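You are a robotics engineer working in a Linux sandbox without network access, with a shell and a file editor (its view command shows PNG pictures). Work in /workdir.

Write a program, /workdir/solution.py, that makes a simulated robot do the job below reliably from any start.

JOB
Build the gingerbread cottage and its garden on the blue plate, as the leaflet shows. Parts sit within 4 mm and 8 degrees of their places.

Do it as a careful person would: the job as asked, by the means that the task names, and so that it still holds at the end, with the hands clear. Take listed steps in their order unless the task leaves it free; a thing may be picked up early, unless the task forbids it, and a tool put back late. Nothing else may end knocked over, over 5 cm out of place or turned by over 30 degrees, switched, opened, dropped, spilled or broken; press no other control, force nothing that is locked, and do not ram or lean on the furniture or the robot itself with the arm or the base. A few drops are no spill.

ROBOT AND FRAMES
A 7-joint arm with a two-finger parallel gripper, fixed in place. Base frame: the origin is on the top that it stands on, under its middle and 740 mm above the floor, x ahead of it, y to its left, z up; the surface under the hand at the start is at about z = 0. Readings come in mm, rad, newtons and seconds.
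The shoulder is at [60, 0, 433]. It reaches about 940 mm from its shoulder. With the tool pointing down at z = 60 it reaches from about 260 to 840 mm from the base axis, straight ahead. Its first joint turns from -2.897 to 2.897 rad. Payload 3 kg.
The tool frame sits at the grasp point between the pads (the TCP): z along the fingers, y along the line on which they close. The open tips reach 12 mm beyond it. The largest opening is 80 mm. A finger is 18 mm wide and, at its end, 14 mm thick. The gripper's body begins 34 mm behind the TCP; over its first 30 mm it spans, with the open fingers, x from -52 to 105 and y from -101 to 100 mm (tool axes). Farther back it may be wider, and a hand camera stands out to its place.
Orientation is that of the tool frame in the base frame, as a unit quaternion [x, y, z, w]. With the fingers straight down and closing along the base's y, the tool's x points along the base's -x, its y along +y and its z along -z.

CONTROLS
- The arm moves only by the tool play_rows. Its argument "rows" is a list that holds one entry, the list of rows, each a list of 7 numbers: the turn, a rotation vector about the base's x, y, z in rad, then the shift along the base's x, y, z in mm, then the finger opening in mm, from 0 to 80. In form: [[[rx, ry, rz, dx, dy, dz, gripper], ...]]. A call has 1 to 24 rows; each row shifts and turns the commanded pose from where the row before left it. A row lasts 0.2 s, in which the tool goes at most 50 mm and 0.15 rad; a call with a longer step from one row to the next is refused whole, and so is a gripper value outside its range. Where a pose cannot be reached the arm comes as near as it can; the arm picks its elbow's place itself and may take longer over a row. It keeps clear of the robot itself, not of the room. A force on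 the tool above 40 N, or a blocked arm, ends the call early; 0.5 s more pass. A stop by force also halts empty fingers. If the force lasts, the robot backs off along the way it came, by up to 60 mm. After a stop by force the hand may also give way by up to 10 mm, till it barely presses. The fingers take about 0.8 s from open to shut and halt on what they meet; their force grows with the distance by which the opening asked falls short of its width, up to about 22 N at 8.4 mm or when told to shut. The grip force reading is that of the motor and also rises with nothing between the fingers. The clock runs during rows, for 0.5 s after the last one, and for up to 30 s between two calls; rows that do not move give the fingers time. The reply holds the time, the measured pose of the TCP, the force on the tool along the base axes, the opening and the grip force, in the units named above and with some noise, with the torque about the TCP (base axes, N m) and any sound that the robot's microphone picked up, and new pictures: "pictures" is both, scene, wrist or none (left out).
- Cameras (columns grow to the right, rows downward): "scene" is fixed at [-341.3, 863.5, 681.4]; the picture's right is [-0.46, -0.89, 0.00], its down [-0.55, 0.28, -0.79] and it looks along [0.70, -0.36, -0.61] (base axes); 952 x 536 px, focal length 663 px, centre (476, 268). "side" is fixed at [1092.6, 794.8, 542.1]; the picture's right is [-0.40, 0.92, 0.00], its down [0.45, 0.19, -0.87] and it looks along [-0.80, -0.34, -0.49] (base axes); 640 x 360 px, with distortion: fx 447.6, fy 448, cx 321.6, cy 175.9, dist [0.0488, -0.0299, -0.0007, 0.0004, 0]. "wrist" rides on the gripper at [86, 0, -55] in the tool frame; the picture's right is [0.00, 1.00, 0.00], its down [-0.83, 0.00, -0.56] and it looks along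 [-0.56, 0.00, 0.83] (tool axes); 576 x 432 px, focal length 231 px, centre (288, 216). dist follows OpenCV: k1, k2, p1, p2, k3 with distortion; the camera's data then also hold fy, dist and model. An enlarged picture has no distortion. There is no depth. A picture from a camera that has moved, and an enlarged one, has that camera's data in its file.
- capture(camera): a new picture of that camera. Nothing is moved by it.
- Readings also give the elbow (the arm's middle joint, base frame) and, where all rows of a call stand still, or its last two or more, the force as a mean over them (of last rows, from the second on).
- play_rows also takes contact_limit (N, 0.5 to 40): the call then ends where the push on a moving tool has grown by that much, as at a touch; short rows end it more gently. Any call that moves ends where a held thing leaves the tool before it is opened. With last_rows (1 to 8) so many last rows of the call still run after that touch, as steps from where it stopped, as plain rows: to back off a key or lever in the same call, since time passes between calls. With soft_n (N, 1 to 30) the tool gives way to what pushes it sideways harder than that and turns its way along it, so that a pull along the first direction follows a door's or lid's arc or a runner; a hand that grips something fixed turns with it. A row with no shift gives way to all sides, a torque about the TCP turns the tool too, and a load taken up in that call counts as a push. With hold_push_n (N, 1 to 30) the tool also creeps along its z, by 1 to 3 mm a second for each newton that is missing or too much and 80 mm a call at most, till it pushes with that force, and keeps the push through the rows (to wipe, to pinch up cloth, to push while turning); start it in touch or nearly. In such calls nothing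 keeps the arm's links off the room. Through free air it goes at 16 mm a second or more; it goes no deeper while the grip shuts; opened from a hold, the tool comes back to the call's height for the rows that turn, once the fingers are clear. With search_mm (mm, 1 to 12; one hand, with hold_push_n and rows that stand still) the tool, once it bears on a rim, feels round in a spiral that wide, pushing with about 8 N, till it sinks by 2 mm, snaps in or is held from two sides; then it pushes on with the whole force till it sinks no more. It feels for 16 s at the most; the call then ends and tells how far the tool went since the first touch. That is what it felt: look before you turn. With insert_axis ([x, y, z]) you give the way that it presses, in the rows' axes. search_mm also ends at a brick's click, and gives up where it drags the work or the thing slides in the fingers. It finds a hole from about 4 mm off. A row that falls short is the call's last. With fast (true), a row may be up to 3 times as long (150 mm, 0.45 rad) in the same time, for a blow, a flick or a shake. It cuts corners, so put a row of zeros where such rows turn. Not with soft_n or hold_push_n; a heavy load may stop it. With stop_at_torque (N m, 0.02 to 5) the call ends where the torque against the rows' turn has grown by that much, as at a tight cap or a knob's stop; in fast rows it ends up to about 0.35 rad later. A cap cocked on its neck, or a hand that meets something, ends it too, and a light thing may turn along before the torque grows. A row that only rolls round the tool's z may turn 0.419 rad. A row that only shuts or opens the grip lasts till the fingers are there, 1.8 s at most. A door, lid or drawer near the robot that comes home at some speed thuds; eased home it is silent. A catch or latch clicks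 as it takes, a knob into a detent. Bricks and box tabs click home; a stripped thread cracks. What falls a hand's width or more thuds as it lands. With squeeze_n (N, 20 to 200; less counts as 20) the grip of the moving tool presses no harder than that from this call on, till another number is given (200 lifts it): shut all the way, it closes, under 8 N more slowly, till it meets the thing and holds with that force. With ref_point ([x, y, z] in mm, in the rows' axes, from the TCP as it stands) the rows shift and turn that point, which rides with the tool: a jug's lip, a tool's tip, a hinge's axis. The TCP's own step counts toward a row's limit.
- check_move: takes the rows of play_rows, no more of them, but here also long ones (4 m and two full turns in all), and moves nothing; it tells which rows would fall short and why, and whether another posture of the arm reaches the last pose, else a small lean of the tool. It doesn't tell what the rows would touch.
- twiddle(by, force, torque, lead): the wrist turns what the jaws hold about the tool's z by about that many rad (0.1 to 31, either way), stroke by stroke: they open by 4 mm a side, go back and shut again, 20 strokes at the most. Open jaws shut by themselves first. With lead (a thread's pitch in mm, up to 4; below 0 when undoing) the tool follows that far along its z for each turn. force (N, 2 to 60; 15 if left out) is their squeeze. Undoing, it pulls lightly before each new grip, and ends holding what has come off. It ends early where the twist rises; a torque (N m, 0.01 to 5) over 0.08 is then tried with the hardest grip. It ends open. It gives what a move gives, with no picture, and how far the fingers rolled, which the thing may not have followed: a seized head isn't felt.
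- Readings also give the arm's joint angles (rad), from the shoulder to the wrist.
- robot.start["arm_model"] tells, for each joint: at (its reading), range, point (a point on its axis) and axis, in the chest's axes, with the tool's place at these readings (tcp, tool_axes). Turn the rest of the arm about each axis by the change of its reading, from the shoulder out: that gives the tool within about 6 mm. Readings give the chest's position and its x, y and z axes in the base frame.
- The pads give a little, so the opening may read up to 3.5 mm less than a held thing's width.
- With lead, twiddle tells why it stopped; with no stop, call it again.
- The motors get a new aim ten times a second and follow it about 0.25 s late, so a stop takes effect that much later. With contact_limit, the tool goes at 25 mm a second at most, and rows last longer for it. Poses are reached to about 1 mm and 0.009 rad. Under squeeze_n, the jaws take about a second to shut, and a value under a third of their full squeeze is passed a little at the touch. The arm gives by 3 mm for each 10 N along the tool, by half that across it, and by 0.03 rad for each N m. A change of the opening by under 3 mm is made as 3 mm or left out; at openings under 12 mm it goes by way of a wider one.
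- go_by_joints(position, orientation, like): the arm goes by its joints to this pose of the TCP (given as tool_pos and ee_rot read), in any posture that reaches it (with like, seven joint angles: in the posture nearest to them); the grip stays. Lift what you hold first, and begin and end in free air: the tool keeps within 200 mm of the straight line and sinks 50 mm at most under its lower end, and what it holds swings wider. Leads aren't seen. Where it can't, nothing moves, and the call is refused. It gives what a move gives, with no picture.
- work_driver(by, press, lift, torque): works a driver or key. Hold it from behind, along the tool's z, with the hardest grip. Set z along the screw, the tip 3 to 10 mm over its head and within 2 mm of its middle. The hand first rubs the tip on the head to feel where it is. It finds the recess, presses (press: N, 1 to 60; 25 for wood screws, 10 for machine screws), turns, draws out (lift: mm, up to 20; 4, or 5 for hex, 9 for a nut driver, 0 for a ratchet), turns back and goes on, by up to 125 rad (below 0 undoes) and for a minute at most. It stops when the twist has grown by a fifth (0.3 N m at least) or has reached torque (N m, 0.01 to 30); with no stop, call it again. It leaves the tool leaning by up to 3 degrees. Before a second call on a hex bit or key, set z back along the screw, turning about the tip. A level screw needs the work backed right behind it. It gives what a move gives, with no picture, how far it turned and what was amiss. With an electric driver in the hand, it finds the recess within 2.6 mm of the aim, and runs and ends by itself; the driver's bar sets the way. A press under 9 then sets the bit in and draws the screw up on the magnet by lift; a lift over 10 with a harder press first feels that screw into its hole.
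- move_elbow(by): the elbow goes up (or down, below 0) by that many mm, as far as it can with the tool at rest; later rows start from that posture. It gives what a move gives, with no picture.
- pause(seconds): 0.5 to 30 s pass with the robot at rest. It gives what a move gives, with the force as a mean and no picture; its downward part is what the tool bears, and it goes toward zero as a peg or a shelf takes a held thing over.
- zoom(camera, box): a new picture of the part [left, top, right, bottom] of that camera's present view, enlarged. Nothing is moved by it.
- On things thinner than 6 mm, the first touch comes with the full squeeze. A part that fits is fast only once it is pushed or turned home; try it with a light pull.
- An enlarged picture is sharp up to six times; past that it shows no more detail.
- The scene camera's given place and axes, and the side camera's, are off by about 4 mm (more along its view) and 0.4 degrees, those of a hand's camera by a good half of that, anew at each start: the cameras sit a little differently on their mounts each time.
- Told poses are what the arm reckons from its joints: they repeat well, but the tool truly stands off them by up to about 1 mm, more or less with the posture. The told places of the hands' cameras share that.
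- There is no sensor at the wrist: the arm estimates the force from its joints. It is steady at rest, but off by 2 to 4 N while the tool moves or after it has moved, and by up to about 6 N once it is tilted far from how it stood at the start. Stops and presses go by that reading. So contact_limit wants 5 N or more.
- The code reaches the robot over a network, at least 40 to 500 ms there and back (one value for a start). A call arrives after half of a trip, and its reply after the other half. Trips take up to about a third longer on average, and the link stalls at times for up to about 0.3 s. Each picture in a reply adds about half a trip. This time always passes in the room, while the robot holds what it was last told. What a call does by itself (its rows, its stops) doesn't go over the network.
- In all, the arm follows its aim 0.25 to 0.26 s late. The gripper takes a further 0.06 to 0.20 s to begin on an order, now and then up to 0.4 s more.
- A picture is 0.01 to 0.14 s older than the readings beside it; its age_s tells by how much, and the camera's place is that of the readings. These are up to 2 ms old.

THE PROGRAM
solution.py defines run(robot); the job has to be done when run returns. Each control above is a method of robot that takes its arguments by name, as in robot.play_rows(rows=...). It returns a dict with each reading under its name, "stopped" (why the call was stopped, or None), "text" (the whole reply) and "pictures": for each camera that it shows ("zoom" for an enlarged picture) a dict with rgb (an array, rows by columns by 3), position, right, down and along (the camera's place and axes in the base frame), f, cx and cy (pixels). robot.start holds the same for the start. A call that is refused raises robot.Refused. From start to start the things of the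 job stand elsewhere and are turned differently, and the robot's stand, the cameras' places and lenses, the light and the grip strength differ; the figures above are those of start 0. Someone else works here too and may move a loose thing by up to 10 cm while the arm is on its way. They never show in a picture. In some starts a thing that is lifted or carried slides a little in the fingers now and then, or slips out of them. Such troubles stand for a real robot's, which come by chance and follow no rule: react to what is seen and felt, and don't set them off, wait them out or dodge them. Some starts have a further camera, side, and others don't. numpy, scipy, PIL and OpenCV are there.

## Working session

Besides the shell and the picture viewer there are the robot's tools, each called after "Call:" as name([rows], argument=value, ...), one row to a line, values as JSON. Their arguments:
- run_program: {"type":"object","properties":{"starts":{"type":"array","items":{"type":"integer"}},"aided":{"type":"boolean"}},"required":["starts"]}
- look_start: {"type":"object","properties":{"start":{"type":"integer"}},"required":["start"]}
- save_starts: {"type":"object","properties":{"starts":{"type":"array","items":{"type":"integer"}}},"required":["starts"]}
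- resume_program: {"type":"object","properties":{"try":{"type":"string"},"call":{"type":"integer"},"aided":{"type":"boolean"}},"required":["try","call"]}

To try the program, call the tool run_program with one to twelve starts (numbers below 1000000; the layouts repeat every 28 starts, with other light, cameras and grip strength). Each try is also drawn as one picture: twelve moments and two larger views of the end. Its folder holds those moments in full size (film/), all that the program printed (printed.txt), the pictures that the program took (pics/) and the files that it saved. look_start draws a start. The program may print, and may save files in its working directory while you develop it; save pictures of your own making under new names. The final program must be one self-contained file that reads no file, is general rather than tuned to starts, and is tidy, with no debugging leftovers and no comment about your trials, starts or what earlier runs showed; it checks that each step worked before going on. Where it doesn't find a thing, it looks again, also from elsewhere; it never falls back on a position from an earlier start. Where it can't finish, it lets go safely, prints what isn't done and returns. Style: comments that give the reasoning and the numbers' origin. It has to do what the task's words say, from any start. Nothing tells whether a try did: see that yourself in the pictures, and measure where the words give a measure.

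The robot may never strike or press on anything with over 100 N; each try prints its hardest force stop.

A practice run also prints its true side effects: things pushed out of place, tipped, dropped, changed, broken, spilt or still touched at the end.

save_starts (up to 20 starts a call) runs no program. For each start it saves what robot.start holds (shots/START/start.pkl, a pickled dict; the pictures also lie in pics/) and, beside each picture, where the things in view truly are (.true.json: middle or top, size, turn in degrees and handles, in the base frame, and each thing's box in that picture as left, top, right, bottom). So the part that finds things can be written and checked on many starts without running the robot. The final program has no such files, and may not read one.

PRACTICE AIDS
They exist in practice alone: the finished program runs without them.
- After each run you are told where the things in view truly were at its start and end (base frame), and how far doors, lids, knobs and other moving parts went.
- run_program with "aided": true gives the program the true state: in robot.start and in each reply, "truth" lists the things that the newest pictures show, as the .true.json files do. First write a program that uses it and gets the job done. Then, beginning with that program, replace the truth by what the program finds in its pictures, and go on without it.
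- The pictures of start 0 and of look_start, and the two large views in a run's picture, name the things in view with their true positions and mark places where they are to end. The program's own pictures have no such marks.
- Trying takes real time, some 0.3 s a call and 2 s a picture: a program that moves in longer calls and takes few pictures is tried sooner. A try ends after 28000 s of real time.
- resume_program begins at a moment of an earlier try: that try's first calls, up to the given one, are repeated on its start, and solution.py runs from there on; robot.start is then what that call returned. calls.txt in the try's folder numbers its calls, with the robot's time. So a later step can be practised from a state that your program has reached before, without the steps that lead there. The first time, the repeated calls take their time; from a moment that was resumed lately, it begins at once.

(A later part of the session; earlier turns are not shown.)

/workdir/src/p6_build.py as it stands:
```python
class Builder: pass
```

```bash
cd /workdir && cat src/p4*.py
```

```text
# ---------------------------------------------------------------------------------------------
# Finding: a great many poses are rated by colours and edges, and the best few are measured.

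# Hue in degrees, saturation and value, as ranges that hold in light and in shade.
COLOURS = {
    "blue": ((180, 280), (0.05, 0.6), (0.4, 1)),
    "white": ((-180, 180), (0, 0.35), (0.45, 1)),
    "cream": ((-180, 180), (0, 0.4), (0.45, 1)),
    "wood": ((24, 58), (0.2, 0.7), (0.4, 1)),
    "ginger": ((12, 30), (0.62, 1), (0.15, 0.9)),
    "window": ((-180, 180), (0, 1), (0.15, 1)),
    "brown": ((3, 28), (0.45, 1), (0.1, 0.55)),
    "fudge": ((14, 36), (0.25, 0.85), (0.45, 1)),
    "orange": ((16, 55), (0.58, 1), (0.5, 1)),
    "red": ((-12, 12), (0.4, 1), (0.3, 1)),
    "pink": ((-50, 0), (0.08, 0.7), (0.25, 1)),
    "green": ((65, 150), (0.25, 1), (0.15, 1)),
}
# Turned by this many degrees, a standing thing looks the same.
PERIODS = {"plate": 360, "rack": 180, "gable": 180, "roof panel": 180, "wall": 180, "chimney": 90,
           "ridge": 180, "tree": 180, "door": 180, "cap": 0, "stem": 0, "gumdrop": 0, "post": 0}
BISCUITS = ("gable", "roof panel", "wall", "tree", "door")
EDGE_POINTS, SKIN_POINTS = 32, 12  # with which a pose is rated in each view


def spread_over(alike, count):
    """So many indices, with a larger share for the items that few others are like."""
    weights = np.cumsum(alike.sum(1) ** -0.7)
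    return np.searchsorted(weights, (np.arange(count) + 0.5) / count * weights[-1])


@functools.lru_cache(maxsize=None)
def aspect(shape, azimuth, elevation):
    """Some edge points, their neighbours along the edges and skin points seen from this side.

    Short edges and small patches get more than their share: they fix a long thing's ends.
    """
    eye = shape.middle + apply(turn("z", azimuth) @ turn("y", -elevation), (600, 0, 0))
    edges = np.flatnonzero(shape.lines(eye) == 1)
    skin = np.flatnonzero((shape.normal * unit(eye - shape.skin)).sum(1) > 0.2)
    edges, skin = (some[::len(some) // 300 + 1] for some in (edges, skin))
    edges = edges[~shape.hides(shape.edge[edges], eye)]
    skin = skin[~shape.hides(shape.skin[skin], eye)]
    across = unit(np.cross(shape.tangent[edges], eye - shape.middle))
    edges = edges[spread_over(np.abs(across @ across.T) > 0.9, EDGE_POINTS)]
    skin = skin[spread_over(shape.skin_colour[skin] == shape.skin_colour[skin, None], SKIN_POINTS)]
    points = [shape.edge[edges], shape.edge[edges] + shape.tangent[edges], shape.skin[skin]]
    return (np.vstack(points).astype(np.float32),
            [list(COLOURS).index(colour) for colour in shape.skin_colour[skin]])


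class Clues:
    """A view's maps of colours, of edges, and of the depth of the things known to be in it."""

    def __init__(self, view):
        self.view, self.back = view, inv(product(view.camera))
        hsv = cv2.cvtColor(view.rgb / 255, cv2.COLOR_RGB2HSV)
        self.likeness = np.ones((len(COLOURS), *hsv.shape[:2]), np.float32)
        for likeness, ranges in zip(self.likeness, COLOURS.values()):
            for channel, ((low, high), fade) in enumerate(zip(ranges, (8, 0.12, 0.1))):
                off = hsv[..., channel] - (low + high) / 2
                off = np.abs(off if channel else wrap(off)) - (high - low) / 2
                likeness *= np.clip(1 - off / fade, 0, 1)
        # An edge is a vector at twice its angle. Blurred, clutter cancels and lines remain.
        dx, dy = (cv2.Sobel(view.rgb, cv2.CV_32F, *order) / 4 for order in ((1, 0), (0, 1)))
        power = (dx * dx + dy * dy).sum(2) + 1e-3
        contrast = power / (view.rgb.max(2) / 128 + 0.15)
        self.strength = contrast / (contrast + 25 ** 2)
        self.edges = (np.dstack([(dy * dy - dx * dx).sum(2), -2 * (dx * dy).sum(2)])
                      * (self.strength / power)[..., None])
        self.cover = np.full(hsv.shape[:2], np.inf, np.float32)
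        for body in view.hand:
            self.block(body)

    def block(self, body):
        for solid in body.shape.solids:
            pixels, depth = self.view.project(apply(body.pose, solid))
            if depth.min() > 1 and (pixels.max(0) > 0).all() and (pixels.min(0) < self.view.size).all():
                mask = np.zeros(self.cover.shape, np.uint8)
                cv2.fillConvexPoly(mask, cv2.convexHull(pixels.astype(np.int32)), 1)
                np.minimum(self.cover, depth.max(), out=self.cover, where=mask > 0)

    def blurred(self, image, millimetres, depths):
        spread = millimetres * self.view.f / max(np.median(depths), 50)
        return cv2.GaussianBlur(image, (0, 0), np.clip(spread, 0.5, 12))

    def locate(self, local):
        """For points in the camera's frame: their pixels, those as indices, and if they show."""
        depth = np.maximum(local[..., 2], 1)
        pixels = local[..., :2] * (self.view.f / depth)[..., None] + np.float32(self.view.centre)
        column, line = (np.clip(pixels[..., k], 0, self.view.size[k] - 1) for k in (0, 1))
        index = line.astype(np.int32), column.astype(np.int32)
        shown = (column == pixels[..., 0]) & (line == pixels[..., 1]) & (depth < self.cover[index])
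        return pixels, index, shown


def orientations(period, step=15):
    """Rotations about this far apart, of which none looks like another."""
    angles = [(azimuth, tilt, spin) for tilt in np.arange(0, 181, step)
              for azimuth in np.arange(0, 360, step / (np.sin(np.radians(tilt)) + 1e-9))
              for spin in np.arange(0, max(period, 1), step)]
    return Rotation.from_euler("ZYZ", angles, degrees=True).as_matrix()


def search_step(kind):
    return np.clip(SHAPES[kind].radius / 15, 3, 10)


def grid(centre, half_size, step):
    """Places on the level of a pose, over a rectangle about it."""
    points = np.mgrid[-half_size[0]:half_size[0]:step, -half_size[1]:half_size[1]:step, :1]
    return apply(centre, points.reshape(3, -1).T)


def cloud(bodies):
    return np.vstack([apply(body.pose, np.vstack([body.shape.edge, body.shape.skin[::2]]))
                      for body in bodies])


class Relief:
    """A map of the height of the bodies, each widened by a margin, out to 1200 from the base."""

    CELL, CELLS = 4, 600

    def __init__(self, bodies, floor, margin):
        points, size = cloud(bodies), 2 * round(margin / self.CELL) + 1
        heights = np.full((self.CELLS, self.CELLS), floor, np.float32)
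        np.maximum.at(heights, self.cells(points), points[:, 2])
        self.heights = cv2.dilate(heights, cv2.getStructuringElement(cv2.MORPH_ELLIPSE, (size, size)))

    def cells(self, points):
        return tuple((points[:, :2] / self.CELL + self.CELLS / 2).clip(0, self.CELLS - 1).astype(int).T)

    def under(self, points):
        return self.heights[self.cells(points)]


class Survey:
    """Searches a set of views for things among those that are known."""

    def __init__(self, views, floor, known):
        self.views, self.floor, self.known = views, floor, []
        self.clues = [Clues(view) for view in views]
        self.random = np.random.default_rng(0)
        for body in known:
            self.add(body)

    def add(self, body):
        self.known.append(body)
        for clues in self.clues:
            clues.block(body)

    def ground(self, places):
        """The height of the mat, or of the plate where that lies on it."""
        heights = np.full(len(places), self.floor, float)
        for body in self.known:
            if body.shape is PLATE:
                local = apply(inv(body.pose), places)
                heights[(np.abs(local[:, :2]) < PLATE_HALF).all(1)] += PLATE_THICKNESS
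        return heights

    def promise(self, shape, cores):
        """Inside a thing there are its colours, with edges nearby. Rates sets of such points."""
        shares = np.float32([np.mean(shape.skin_colour == colour) for colour in COLOURS])
        thickness = np.ptp(shape.corners[:, :2], axis=0).min()
        total, count = np.zeros(len(cores)), np.full(len(cores), cores.shape[1] / 6)
        for clues in self.clues:
            local = apply(clues.back, cores)
            _, index, shown = clues.locate(local)
            if shown.any():
                depths = local[shown][:, 2]
                colour = clues.blurred(np.tensordot(shares, clues.likeness, 1), 2 + thickness / 6, depths)
                edges = np.minimum(clues.blurred(clues.strength, 2 + shape.radius / 5, depths), 0.15)
                total += (np.sqrt(colour * edges)[index] * shown).sum(1)
                count += shown.sum(1)
        return total / count

    def rate(self, shape, poses, blur):
        """The poses' agreement with the views: in edges within blur mm, and in colours."""
        sums = np.zeros((4, len(poses)))
        for clues in self.clues:
            local = (clues.back @ poses).astype(np.float32)
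            middles = local[:, :3, :3] @ np.float32(shape.middle) + local[:, :3, 3]
            near = (np.abs(clues.locate(middles)[0] - clues.view.size / 2) < clues.view.size * 0.6).all(1)
            if not near.any():
                continue
            turns, places = local[near, :3, :3], local[near, None, :3, 3]
            eye = unit(-(places @ turns)[:, 0] - shape.middle)
            sides = np.degrees([np.arctan2(eye[:, 1], eye[:, 0]), np.arcsin(eye[:, 2].clip(-1, 1))])
            sides, which = np.unique(np.round((1, 1j) @ sides / 12) * 12, return_inverse=True)
            points, colours = map(np.array, zip(*[aspect(shape, s.real, s.imag) for s in sides]))
            pixels, index, shown = clues.locate(points[which] @ turns.transpose(0, 2, 1) + places)
            edge, skin = np.s_[:, :EDGE_POINTS], np.s_[:, -SKIN_POINTS:]
            dx, dy = (pixels[:, EDGE_POINTS:-SKIN_POINTS] - pixels[edge]).transpose(2, 0, 1)
            found = clues.blurred(clues.edges, blur, middles[near, 2])[index[0][edge], index[1][edge]]
            agreement = ((found[..., 0] * (dx * dx - dy * dy) + found[..., 1] * 2 * dx * dy)
                         / (dx * dx + dy * dy + 1e-6))
            likeness = clues.likeness[colours[which], index[0][skin], index[1][skin]]
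            sums[:, near] += [(agreement * shown[edge]).sum(1), shown[edge].sum(1),
                              (likeness * shown[skin]).sum(1), shown[skin].sum(1)]
        # Half a view's worth of misses is added, so that little evidence rates low.
        return sums[0] / (sums[1] + EDGE_POINTS / 2), sums[2] / (sums[3] + SKIN_POINTS / 2)

    def refine(self, shape, frames, tail, size, count):
        """Breeds the best few out of trial frames that lie about size (six numbers) apart.

        The shape's pose is a frame times the tail.
        """
        step, size = max(size[:3]), np.array(size)
        marks = tail @ np.c_[shape.middle + np.diag(np.ptp(shape.corners, axis=0) / 2), np.ones(3)].T
        brood = 4 * np.count_nonzero(size) ** 2 + 4
        for keep, part in ((12, 1), (4, 0.6), (2, 0.4), (1, 0.2), (1, 0)):
            edges, colours = np.hstack([self.rate(shape, some @ tail, max(0.6 * step * part, 0.8))
                                        for some in np.array_split(frames, len(frames) // 50000 + 1)])
            frames, best = frames[np.argsort(-edges * colours)[:20000]], []
            traits = np.c_[(frames @ marks).reshape(-1, 16), (frames @ tail)[:, :3, 2] * step]
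            while len(frames) and len(best) < keep * count:
                best.append(frames[0])
                apart = np.abs(traits - traits[0]).max(1) > 1.6 * step
                frames, traits = frames[apart], traits[apart]
            changes = self.random.standard_t(2, (len(best) * brood, 6)) * size * part * 0.4
            changes[::brood] = 0
            frames = np.repeat(best, brood, 0) @ untwist(changes)
        return best

    def standing(self, kind, places, lift, count):
        """Likely poses of things that stand at these places, lift over the ground."""
        shape, period = SHAPES[kind], PERIODS[kind]
        low, high = shape.corners[:, 2].min(), shape.corners[:, 2].max()
        places = np.c_[places[:, :2], self.ground(places) + lift - low]
        cores = places[:, None] + np.outer(low + (high - low) * np.array([0.4, 0.65, 0.9]), (0, 0, 1))
        yaws = np.array([turn("z", yaw)[:3, :3] for yaw in np.arange(0, max(period, 1), 7.5)])
        places = places[np.argsort(-self.promise(shape, cores))[:48000 // len(yaws)]]
        frames = frame(np.tile(yaws, (len(places), 1, 1)), np.repeat(places, len(yaws), 0))
        step = search_step(kind)
        return self.refine(shape, frames, np.eye(4), (step, step, 0, 0, 0, min(period, 7.5)), count)

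    def fallen(self, kind, places, count):
        """Likely poses of things that lie or lean anyhow, on the ground or on what is known."""
        shape, step, turns = SHAPES[kind], search_step(kind), orientations(PERIODS[kind])
        tops = Relief(self.known, self.floor, shape.radius).under(places)
        middles = np.vstack([np.c_[places[:, :2], np.full(len(places), z)][z < tops + shape.radius]
                             for z in np.arange(self.floor + 4, self.floor + TALLEST + 20, step)])
        middles = middles[np.argsort(-self.promise(shape, middles[:, None]))[:1500]]
        # A thing's lowest corner is neither in the floor nor in the air.
        feet = middles[:, 2:] + (turns[:, 2] @ (shape.corners - shape.middle).T).min(1)
        tops = Relief(self.known, self.floor, shape.radius / 2).under(middles)[:, None]
        where, how = np.nonzero((feet > self.floor - step) & (feet < tops + step))
        frames, tail = frame(turns[how[:250000]], middles[where[:250000]]), shift(*-shape.middle)
        size = (step, step, step, 12, 12, min(PERIODS[kind], 12))
        return [best @ tail for best in self.refine(shape, frames, tail, size, count)]

    def fits_in(self, part):
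        """Whether the part's inside stays out of the floor and of everything that is known."""
        inside = (part.shape.skin - 2 * part.shape.normal)[::len(part.shape.skin) // 300 + 1]
        inside = apply(part.pose, inside)
        shares = [(body.shape.distances(apply(inv(body.pose), inside)).min(1) < 0).mean()
                  for body in self.known]
        return max([*shares, (inside[:, 2] < self.floor - 1).mean()]) < 0.05

    def merit(self, part, match):
        """How well a measured part agrees with the views, or 0 where it is mistaken."""
        (edges,), (colours,) = self.rate(part.shape, part.pose[None], 0.8)
        return match * edges * colours if match > 0.5 and edges > 0.22 and colours > 0.4 else 0

    def examine(self, kind, pose, lift=0.0, tilt=0):
        """Measures a proposal that may be lift too high or too low. Returns merit and part."""
        spin = min(PERIODS[kind], 3)
        part = Part(kind, Pose(pose, (3, 3, 0.5 + lift + tilt, tilt, tilt, spin)))
        sights, link = [(view, part) for view in self.views], part.chain[0]
        adjust(sights, [link], (2.5, 2, 1.5), self.known)
        if not tilt:
            link.value[2, 3] = pose[2, 3] + lift * np.sign(link.value[2, 3] - pose[2, 3])
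        link.loosen(2, 2, 0.5 + tilt, tilt, tilt, spin)
        return self.merit(part, adjust(sights, [link], (1.5, 1), self.known)), part

    def find(self, kind, count, centre, half_size, anyhow=False):
        """Up to count things of this kind that were not known yet: standing, or anyhow."""
        # A biscuit may stand in a rack or on the mat, so it is first sought half way between.
        lift, places = RACK_THICKNESS / 2 * (kind in BISCUITS), grid(centre, half_size, search_step(kind))
        rated = [self.examine(kind, pose, lift) for pose in self.standing(kind, places, lift, count + 3)]
        if anyhow:  # with its greater freedom, such a fit has to be clearly the better one
            fits = [self.examine(kind, pose, tilt=4) for pose in self.fallen(kind, places, count + 5)]
            rated += [(0.9 * merit, part) for merit, part in fits]
        found = []
        for merit, part in sorted(rated, key=lambda pair: -pair[0]):
            if merit > 0 and len(found) < count and self.fits_in(part):
                found.append(part)
                self.add(part)
        if 0 < len(found) < count:  # the others may have been half hidden by these
            found += self.find(kind, count - len(found), centre, half_size, anyhow)
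        return found


def sift(views, part, poses, blockers):
    """Rates a great many poses near the part's present one by all its edges and its colours."""
    shape, scores = part.shape, np.zeros(len(poses))
    for view in views:
        clues, eye = Clues(view), apply(inv(part.pose), view.eye)
        for body in blockers:
            clues.block(body)
        trust = shape.lines(eye)
        edges = np.flatnonzero(trust)
        edges = edges[~shape.hides(shape.edge[edges], eye)]
        edges = edges[spread_over(shape.direction[edges] == shape.direction[edges, None], 100)]
        skin = np.flatnonzero((shape.normal * unit(eye - shape.skin)).sum(1) > 0.2)
        skin = skin[::len(skin) // 30 + 1]
        points = np.vstack([shape.edge[edges], shape.edge[edges] + shape.tangent[edges], shape.skin[skin]])
        local = (clues.back @ poses).astype(np.float32)
        local = np.float32(points) @ local[:, :3, :3].transpose(0, 2, 1) + local[:, None, :3, 3]
        pixels, index, shown = clues.locate(local)
        dx, dy = (pixels[:, 100:200] - pixels[:, :100]).transpose(2, 0, 1)
        blur = 0.5 if view.tool in view.camera else 1.2
        found = clues.blurred(clues.edges, blur, local[0, :, 2])[index[0][:, :100], index[1][:, :100]]
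        agreement = ((found[..., 0] * (dx * dx - dy * dy) + found[..., 1] * 2 * dx * dy)
                     / (dx * dx + dy * dy + 1e-6))
        colours = [list(COLOURS).index(colour) for colour in shape.skin_colour[skin]]
        unlike = 1 - clues.likeness[colours, index[0][:, 200:], index[1][:, 200:]]
        scores += ((np.sqrt(agreement.clip(0)) - 0.2) * shown[:, :100]).mean(1) - (unlike * shown[:, 200:]).mean(1) / 2
    return scores


def measure(views, part, link, reach, blockers):
    """Measures one link of a part's chain. Returns how well the part's edges then match.

    Unless they match very well, the link's whole reach (six numbers) is searched as well.
    """
    sights, blockers = [(view, part) for view in views], [b for b in blockers if b is not part]
    slacks = [view.slack.loosen(1, 1, 0, 0, 0, 0) for view in views if view.tool not in view.camera]
    first, results = link.value, []

    def fit(guess, reaches):
        link.value = link.guess = guess
        for slack in slacks:
            slack.value = slack.guess
        match = adjust(sights, [link] + slacks, reaches, blockers)
        weights, hits = tally(outlines(sights, blockers))
        results.append((weights @ (hits - 0.3), match, link.value))
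        return match

    fit(first, (2.5, 2, 1.5, 1.2, 1, 1))
    place = part.chain.index(link)
    head, tail = product(part.chain[:place]), product(part.chain[place + 1:])
    random = np.random.default_rng(0)
    trials = random.uniform(-1, 1, (12000, 6)) * reach
    link.value = first
    trials = trials[np.argsort(-sift(views, part, head @ first @ untwist(trials) @ tail, blockers))]
    for _ in range(6):
        fit(first @ untwist(trials[0]), (2, 1.5, 1, 1))
        trials = trials[(np.abs(trials - trials[0]) > (3, 3, 3, 5, 5, 5)).any(1)]
    return results
```

```bash
cd /workdir && cat src/p5*.py
```

```text
# ---------------------------------------------------------------------------------------------
# The leaflet's steps, and the choice of a grasp that suits both the pick and the place.

class Step(NamedTuple):
    """A part's seat on its base and its way there, which ends with the entry and the release."""
    kind: str
    seat: np.ndarray
    way: list
    base: str = "plate"


def lowered(kind, seat, depth=12, base="plate"):
    """A step that goes straight down, from 5 mm over a slot or peg of this depth."""
    return Step(kind, seat, [shift(0, 0, depth + 5) @ seat, seat], base)


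def wall_step(x):
    # A wall has 0.7 mm to spare at each gable. Turned by 25 degrees it has 2.6, so it goes
    # turned past the gables' slopes, which are 79 high there, and is squared up between them.
    step = lowered("wall", shift(x, HOUSE_Y, 0) @ turn("z", 90))
    way = [shift(0, 0, z) @ step.seat @ turn("z", yaw) for z, yaw in ((110, 25), (55, 25), (50, 0))]
    return Step("wall", step.seat, way + step.way)


def roof_step(yaw):
    # The hand would hit the house at the roof's full lean. So the panel is set into the eaves'
    # stops 15 degrees steeper, which puts its inner corner 8 sin 15 = 2.1 mm up the slope,
    # and the opening fingers lay it down.
    eave = shift(0, HOUSE_Y, 0) @ turn("z", yaw) @ shift(0, -EAVE[0], EAVE[1])
    slope = eave @ turn("x", -ROOF_LEAN)
    release = slope @ shift(0, 0, 2.1) @ turn("x", 15) @ shift(0, -4, 0)
    return Step("roof panel", slope @ shift(0, -4, 0), [shift(0, 0, 15) @ release, release])


def door_step():
    # The roof hangs over the door's slot, so the door comes in from the front.
    step = lowered("door", shift(*DOOR_AT, 0))
    return Step("door", step.seat, [shift(0, -13, 0) @ step.way[0]] + step.way)


STEPS = ([lowered("gable", shift(0, y, 0)) for y in GABLE_Y]
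         + [wall_step(x) for x in (-WALL_X, WALL_X)]
         + [roof_step(yaw) for yaw in (-90, 90)]
         + [lowered("ridge", shift(0, HOUSE_Y, NOTCH_Z) @ turn("z", 90))]
         + [lowered("gumdrop", shift(k * RIDGE_PEG_PITCH, 0, RIDGE_HEIGHT), 9, "ridge")
            for k in (1, 0, -1)]
         + [lowered("chimney", shift(*CHIMNEY_AT, 0)), door_step()]
         + [lowered("tree", shift(*at, 0)) for at in TREES_AT]
         + [lowered("post", shift(*at, 0)) for at in POSTS_AT]
         + [lowered("stem", shift(*PEG_AT, 0), 32), lowered("cap", shift(*PEG_AT, STEM_HEIGHT), 10)])


class Grip(NamedTuple):
    """How a kind of part is held. Its yaws are all alike, as the part is symmetric."""
    width: float
    height: float       # of the pads' middle over the part's foot
    yaws: tuple
    leans: tuple        # about the line on which the fingers close; positive raises the camera
    back: float = 0     # of the pads' middle behind the part's
    play: float = 4     # of each finger at the release
    firm: bool = False  # whether it bears a grip of 20 N

    def pose(self, yaw, lean):
        """The tool in the part's frame. The pads' grooves cross 3 beyond the TCP."""
        return (shift(0, 0, self.height) @ turn("z", yaw) @ shift(self.back, 0, 0)
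                @ DOWN @ turn("y", lean) @ shift(0, 0, -3))


FLAT, SQUARE, ROUND = (0, 180), (0, 90, 180, 270), tuple(range(0, 360, 10))
GRIPS = {
    "gable": Grip(8, 87, FLAT, (0, 20, -20), firm=True),
    "wall": Grip(8, 59, FLAT, (0, -20, 20), firm=True),
    "roof panel": Grip(8, 52, FLAT, (0, 20, -20), play=8, firm=True),
    "ridge": Grip(12, 23, FLAT, (0,), play=3),
    "gumdrop": Grip(17.1, 11, ROUND, (0,)),
    "chimney": Grip(19.45, 103, SQUARE, (0, 20, -20), play=6),
    "door": Grip(30, 37, (90, 270), (46, 50, 55), back=3.5),
    "tree": Grip(8, 59, FLAT, (0, -20, 20)),
    "post": Grip(12, 33, ROUND, (-15, 45, -45), firm=True),
    "stem": Grip(19.45, 12.5, ROUND, (35, 45)),
    "cap": Grip(35.1, 12, ROUND, (0, -15, 35, 45)),
}
PICK_PLAY = 7  # of each finger as it goes down beside a part
HOVER = 60     # this far back from a grasp, the wrist camera has the part in its middle


def cloud(bodies):
    return np.vstack([apply(body.pose, np.vstack([body.shape.edge, body.shape.skin[::2]]))
                      for body in bodies])


def clearance(tool, opening, points, floor):
    """The least gap between the hand and the points or the floor, counted up to 8 mm."""
    local = apply(inv(tool), points)
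    body = local[(local[:, 2] < -27) & (np.abs(local[:, :2]) < 116).all(1)]
    local[:, 1] = np.abs(local[:, 1]) - opening / 2
    finger = local[(np.abs(local - (0, 13, -12)) < (19, 21, 33)).all(1)]
    return min(HAND.distances(body).min(initial=8), FINGER.distances(finger).min(initial=8),
               apply(tool, HAND.corners)[:, 2].min() - floor)


def awkwardness(arm, tools, opening, points, floor):
    """A cost for these tool poses: about 1 where a margin gets thin, infinite where it is gone."""
    postures = np.abs([arm.posture(tool) for tool in tools])
    fold, (stretch, roll) = postures[:, 0].min(), postures.max(0)
    if fold < FULL_FOLD or stretch > FULL_STRETCH - 1 or roll > FULL_ROLL - 8:
        return np.inf
    gap = min(clearance(tool, opening, points, floor) for tool in tools)
    if gap < -1:  # the measurements' own error
        return np.inf
    return (((8 - gap) / 5) ** 4 + np.exp((stretch - FULL_STRETCH + 20) / 20)
            + np.exp((FULL_FOLD + 40 - fold) / 25) + np.exp((roll - FULL_ROLL + 25) / 12))


def choose_grasps(arm, part, way, things, floor):
    """Pairs of tool poses in the part's frame, for the pick and for the place, best first."""
    grip, points = GRIPS[part.kind], cloud(things)
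    near_part = points[norm(points - part.pose[:3, 3], axis=1) < 250]
    near_seat = points[norm(points - way[-1][:3, 3], axis=1) < 250]
    choices = []
    for lean in grip.leans:
        picks, places = [], []
        for yaw in grip.yaws:
            grasp = grip.pose(yaw, lean)
            tools = [part.pose @ grasp @ shift(0, 0, -back) for back in (0, 25, HOVER)]
            picks.append((awkwardness(arm, tools, grip.width + 2 * PICK_PLAY, near_part, floor),
                          arm.posture(tools[0])[1], grasp))
            tools = [pose @ grasp for pose in way[::-1]]
            places.append((awkwardness(arm, tools, grip.width + 2 * grip.play, near_seat, floor),
                           arm.posture(tools[0])[1], grasp))
        # All else being equal, an upright hand and a short turn are better.
        choices += [(a[0] + b[0] + abs(lean) / 40 + abs(a[1] - b[1]) / 300, a[2], b[2])
                    for a, b in itertools.product(picks, places) if a[0] + b[0] < np.inf]
    return [choice[1:] for choice in sorted(choices, key=lambda choice: choice[0])]
```

```bash
cd /workdir && cat old/src_v1/p6_build.py
```

```text
# ---------------------------------------------------------------------------------------------
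# Building.

MAT_TOP = 8               # over the table, which the task puts at about z = 0
MAT_HALF = (470, 250)     # the area about the plate in which parts are sought: the mat and more
TALLEST = 134             # the gumdrops on the ridge, over the plate
LEAFLET_TOP = 285         # the leaflet stands behind the mat, and only the high views pass it


class Trouble(Exception):
    """An attempt at a step has failed."""


def measure(sights, links, blockers, reach):
    """Adjusts the links; where that fits badly, hunts for the first one within reach too."""
    match = adjust(sights, links, blockers=blockers)
    if match < 0.6:
        first = [link.value for link in links]
        for link in links:
            link.value = link.guess
        hunt([(view, body) for view, body in sights if links[0] in body.chain],
             links[0], reach, blockers)
        second = adjust(sights, links, blockers=blockers)
        if second > match:
            return second
        for link, value in zip(links, first):
            link.value = value
    return match


class Builder:
    def __init__(self, robot):
        self.arm = Arm(robot)
        self.stand, self.plate = Body(STAND), None
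        self.loose, self.built = [], []
        self.load = None  # the held part: (kind, its slide in the fingers, its pose as grasped)
        self.trail = []   # the poses by which the hand came down from its travelling height

    @property
    def things(self):
        return [self.stand, self.plate] + self.loose + self.built

    @property
    def floor(self):
        return self.plate.pose[2, 3] - PLATE_THICKNESS

    def base(self, step):
        return next((part for part in self.built if part.kind == step.base), self.plate)

    def held(self, tool):
        kind, slide, grasped = self.load
        return Part(kind, tool, slide, Pose(grasped))

    # -- Looking --------------------------------------------------------------------------------

    def find_plate(self):
        """Seeks the plate from high up, all round the robot, and confirms it from over it."""
        arm = self.arm
        self.go(shift(0, 0, max(0, LEAFLET_TOP + 95 - arm.pose[2, 3])) @ arm.pose)
        first = arm.pose
        for swing in (0, 35, -35, -90, 90):
            if swing:
                arm.move(shift(*arm.shoulder) @ turn("z", swing) @ shift(*-arm.shoulder) @ first)
            survey = Survey([arm.look("scene"), arm.look("wrist")], MAT_TOP, [self.stand])
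            for rough in survey.propose(PLATE, shift(0, 0, PLATE_THICKNESS), 360, np.eye(4), (900, 900), 2):
                middle, corners = rough[:3, 3], apply(rough, PLATE.corners)
                above = viewpoint(middle, arm.bearing(middle) - 60, LEAFLET_TOP + 115)
                if not arm.reaches(above) or arm.move(above):
                    continue
                scene = arm.look("scene", corners, 40)
                survey = Survey([arm.look("wrist", corners, 50)], MAT_TOP, [])
                for self.plate in survey.find("plate", 1, rough, (60, 60)):
                    if self.calibrate() > 0.6:
                        hunt([(scene, self.plate)], arm.scene, 25)
                        adjust([(scene, self.plate)], [arm.scene], (5, 4, 3, 2, 2, 1.5, 1, 1))
                        return
        self.plate = None
        raise Trouble("the plate was not found")

    def calibrate(self):
        """Fits the plate and the wrist camera to views from several sides and of the fingers."""
        arm, plate = self.arm, self.plate
        middle, corners = plate.pose[:3, 3], apply(plate.pose, PLATE.corners)
        views = []
        for yaw, height, slant, lean in [(-60, 230, 0.5, 0), (-60, 200, -0.1, 25), (30, 200, 0.1, 0),
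                                         (120, 230, 0.9, -20), (170, 230, 0.2, 0)]:
            arm.move(viewpoint(middle, arm.bearing(middle) + yaw, height, slant, lean))
            views.append(arm.look("wrist", corners, 0))
        sights = [(view, plate) for view in views]
        links = [plate.chain[0].loosen(5, 5, 3, 0.1, 0.1, 2), arm.mount]
        links += [view.tool.loosen(0.3, 0.3, 0.3, 0.02, 0.02, 0.02) for view in views]
        adjust(sights, links, (5, 5, 4, 3, 2, 2))
        # The plate alone cannot tell how far along the tool the camera sits; the fingers can.
        fingers = []
        for opening, sides in ((80, [(40, 55), (-55, -40)]), (30, [(-30, 30)])):
            arm.grip(opening)
            for side in sides:
                view = arm.look("wrist", apply(arm.pose, box((-9, 9), side, (-8, 12))), 6)
                fingers += [(view, finger) for finger in view.fingers]
        spread, arm.mount.spread = arm.mount.spread, np.array([1.0, 2, 3, 0, 0, 0])
        hunt(fingers, arm.mount, 5)
        adjust(fingers, [arm.mount], (1.5, 1, 1))
        arm.mount.spread = spread
        return adjust(sights + fingers, links, (3, 2, 1.5, 1, 1, 0.7))

    def views_of(self, centre, half_size, yaws):
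        """Views of an area from the wrist at these yaws off the arm's bearing, and the scene's."""
        arm, middle, views = self.arm, centre[:3, 3], []
        area = apply(centre, box(*np.outer(half_size, (-1, 1)), (0, 40)))
        self.go(self.raised(arm.pose))
        for yaw in yaws:
            poses = [viewpoint(middle, arm.bearing(middle) + yaw, 320, slant) for slant in (0.45, 0.1, 0.8)]
            pose = next((pose for pose in poses if arm.reaches(pose)), None)
            if pose is not None and not arm.move(pose):
                views.append(arm.look("wrist", area, 0))
        return views + [arm.look("scene", area, 30)]

    def missing(self, kind):
        needed = 2 if kind == "rack" else sum(step.kind == kind for step in STEPS)
        return needed - sum(part.kind == kind for part in self.loose + self.built)

    def seek(self, views, centre, half_size):
        """Adds the missing parts that these views show, large ones first, and then the racks."""
        survey = Survey(views, self.floor, self.things)
        for kind in sorted(GRIPS, key=lambda kind: -SHAPES[kind].radius) + ["rack"]:
            if self.missing(kind):
                self.loose += survey.find(kind, self.missing(kind), centre, half_size)

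    def survey_mat(self, swing=0):
        """Looks at the mat's left, middle and right, each from three sides."""
        views, yaws = [], [swing + yaw for yaw in (60, 0, -60)]
        for x in (-280, 0, 280):
            views += self.views_of(self.plate.pose @ shift(x, -25, 0), (150, 165), yaws)
            yaws.reverse()
        self.seek(views, self.plate.pose, MAT_HALF)

    def measure_loose(self, part):
        """Measures a standing part from where the hand is. Returns how well it matched."""
        view = self.arm.look("wrist", apply(part.pose, part.shape.corners), 14)
        link = part.chain[0].loosen(4, 4, 0.4, 0.2, 0.2, min(PERIODS[part.kind], 3))
        return measure([(view, part)], [link], self.things, 10)

    def measure_site(self, step, part=None):
        """Measures the plate and the held or the given part together, with both cameras."""
        arm, base = self.arm, self.base(step)
        body = part or self.held(Pose(arm.pose))
        seat = base.pose @ step.seat
        points = np.vstack([apply(body.pose, body.shape.corners),
                            apply(seat, box((-30, 30), (-30, 30), [0]))])
        wrist, scene = arm.look("wrist", points, 25), arm.look("scene", points, 25)
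        body = part or self.held(wrist.tool)
        link = (part.chain[-1].loosen(1.5, 1.5, 1.5, 2, 2, min(PERIODS[step.kind], 2)) if part
                else self.load[1].loosen(2, 0.2, 2, 0.5, 3, 0.5))
        links = [link, self.plate.chain[0].loosen(1, 1, 0.5, 0.05, 0.05, 0.3),
                 arm.scene.loosen(1, 1, 1, 0.02, 0.02, 0.02)]
        if base is not self.plate:
            links.append(base.chain[-1].loosen(0.5, 0.5, 0.3, 0.3, 0.2, 0.3))
        blockers = self.things + [body]
        fixed = [(view, thing) for view in (wrist, scene) for thing in {self.plate, base}]
        plate_match = measure(fixed, links[1:], blockers, 6)
        own = [(wrist, body), (scene, body)]
        match = measure(own, links[:1], blockers, 8)
        adjust(own + fixed, links, (1.2, 1, 1), blockers)
        return plate_match, match

    # -- Moving ---------------------------------------------------------------------------------

    def raised(self, pose, load=None):
        """This pose, or one over it at which the hand and its load pass over everything."""
        points = apply(pose, np.vstack([HAND.corners, box((-9, 9), (-55, 55), [12])]))
        if self.load:
            part = self.held(Pose(pose))
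            points = np.vstack([points, apply(part.pose, part.shape.corners)])
        return shift(0, 0, max(0, self.plate.pose[2, 3] + TALLEST + 15 - points[:, 2].min())) @ pose

    def go(self, *waypoints, **options):
        arm = self.arm
        for waypoint in waypoints:
            for _ in range(4):
                if norm(twist(inv(waypoint) @ arm.pose)) < 0.3:
                    break
                stopped = arm.move(waypoint, **options)
                # A light grip can be taken for a lost one, so that is checked by its force.
                if stopped and not ("left the tool" in stopped and arm.force > 0.5):
                    raise Trouble(stopped)
                if not stopped:
                    break
            if norm(twist(inv(waypoint) @ arm.pose)) > 4:
                raise Trouble("the arm did not reach its pose")

    def go_down(self, *waypoints, **options):
        for waypoint in waypoints:
            self.trail.append(self.arm.pose)
            self.go(waypoint, **options)

    def go_back(self):
        """Leaves by the way that the hand came."""
        while self.trail:
            self.arm.move(self.trail.pop(), speed=15)

    def tool_for(self, pose):
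        """The tool's pose that puts the held part at this pose."""
        return pose @ inv(self.held(Pose(np.eye(4))).pose)

    def choose(self, step):
        """A loose part for this step, with grasps that the robot confirms it can reach."""
        arm = self.arm
        way = [self.base(step).pose @ pose for pose in step.way]
        parts = [part for part in self.loose if part.kind == step.kind]
        for part in sorted(parts, key=lambda part: norm((part.pose[:3, 3] - arm.shoulder)[:2])):
            others = [thing for thing in self.things if thing is not part]
            choices = choose_grasps(arm, part, way, others, self.floor)
            for grasp, regrasp in choices[:4] + choices[4::len(choices) // 20 + 1]:
                pick, hover = part.pose @ grasp, part.pose @ grasp @ shift(0, 0, -HOVER)
                high = [shift(0, 0, self.floor + TALLEST + 23 - pose[2, 3]) @ pose @ tool
                        for pose, tool in ((part.pose, grasp), (way[0], regrasp))]
                if arm.reaches(self.raised(hover), hover, pick, *high, way[0] @ regrasp, way[-1] @ regrasp):
                    return part, grasp, regrasp
        raise Trouble("no part can be reached" if parts else "no part was found")

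    def pick(self, part, grasp, regrasp):
        arm, grip = self.arm, GRIPS[part.kind]
        arm.opening = min(80, grip.width + 2 * PICK_PLAY)
        hover = part.pose @ grasp @ shift(0, 0, -HOVER)
        self.go(self.raised(hover))
        # The part is measured at each stage, as it can be moved till the last moment.
        for back, options in ((HOVER, {}), (25, dict(speed=15)), (0, dict(speed=5, contact_limit=10))):
            self.go_down(part.pose @ grasp @ shift(0, 0, -back), **options)
            if self.measure_loose(part) < 0.55:
                self.loose.remove(part)
                self.last_seen = part.pose[:3, 3]
                raise Trouble("it is not where it was")
        before = arm.pose
        if grip.firm:
            arm.grip(0, squeeze=20)
        else:
            arm.pinch(grip.width)
        if arm.force < 1 or not grip.width - 3.5 < arm.width < grip.width + 3:
            arm.grip(grip.width + 2 * PICK_PLAY)
            raise Trouble("the fingers did not close on it")
        # The pads centre and square the part; what is left is a slide in their plane.
        slide = twist(inv(before) @ part.pose @ grasp) * (grip.yaws is not ROUND, 0, 1, 0, 1, 0)
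        self.loose.remove(part)
        self.load, self.trail = (part.kind, Pose(untwist(slide)), inv(regrasp)), []
        self.go(shift(0, 0, 20) @ arm.pose, speed=10)

    def place(self, step):
        arm, grip, base = self.arm, GRIPS[step.kind], self.base(step)
        self.go(self.raised(arm.pose), self.raised(self.tool_for(base.pose @ step.way[0])))
        self.measure_site(step)
        self.go_down(*[self.tool_for(base.pose @ pose) for pose in step.way[:-1]], speed=20)
        self.measure_site(step)
        entry, release = (self.tool_for(base.pose @ pose) for pose in step.way[-2:])
        if norm((entry - arm.pose)[:2, 3]) > 1.5:
            self.go(entry)
        self.trail.append(entry)
        touched = arm.move(shift(0, 0, -2 if grip.firm else 0) @ release, speed=2.5, contact_limit=10)
        short = arm.pose[2, 3] - release[2, 3]
        if short > 3.5:
            raise Trouble("it did not go in")
        if grip.firm and not touched and short > -1:  # unload the arm, or it would spring down
            arm.play([[0, 0, 0, 0, 0, float(short + 1.5), arm.opening]])
        if not grip.firm:
            self.measure_site(step)
        arm.grip(grip.width + 2 * grip.play)
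        self.load, self.trail = None, []
        part = Part(step.kind, *base.chain, Pose(step.seat))
        self.built.append(part)
        self.go(arm.pose @ shift(0, 0, -45), speed=12)
        self.measure_site(step, part)

    def in_seat(self, step):
        """Whether a part that was lost has dropped into its seat."""
        arm, base = self.arm, self.base(step)
        part = Part(step.kind, *base.chain, Pose(step.seat))
        if norm((arm.pose - part.pose)[:2, 3]) > 80:
            return False
        self.built.append(part)
        match = self.measure_site(step, part)[1]
        off = twist(inv(step.seat) @ part.chain[-1].value)
        if match > 0.6 and norm(off[:3]) < 3 and norm(off[3:]) < 6:
            return True
        self.built.remove(part)
        return False

    def do(self, step):
        arm, self.last_seen = self.arm, None
        for attempt in range(5):
            try:
                self.go(self.raised(arm.pose))
                if self.last_seen is not None:
                    centre, self.last_seen = shift(*self.last_seen[:2], self.floor), None
                    self.seek(self.views_of(centre, (130, 130), (-50, 10, 70)), centre, (140, 140))
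                if not self.load:
                    self.pick(*self.choose(step))
                return self.place(step)
            except Trouble as trouble:
                print(f"{step.kind}: {trouble}"[:60])
                if self.load and arm.force < 0.5:
                    self.load, self.last_seen = None, arm.pose[:3, 3]
                    self.go_back()
                    if self.in_seat(step):
                        return
                self.go_back()
                if "no part" in str(trouble):
                    raise
        raise Trouble("gave up")
```

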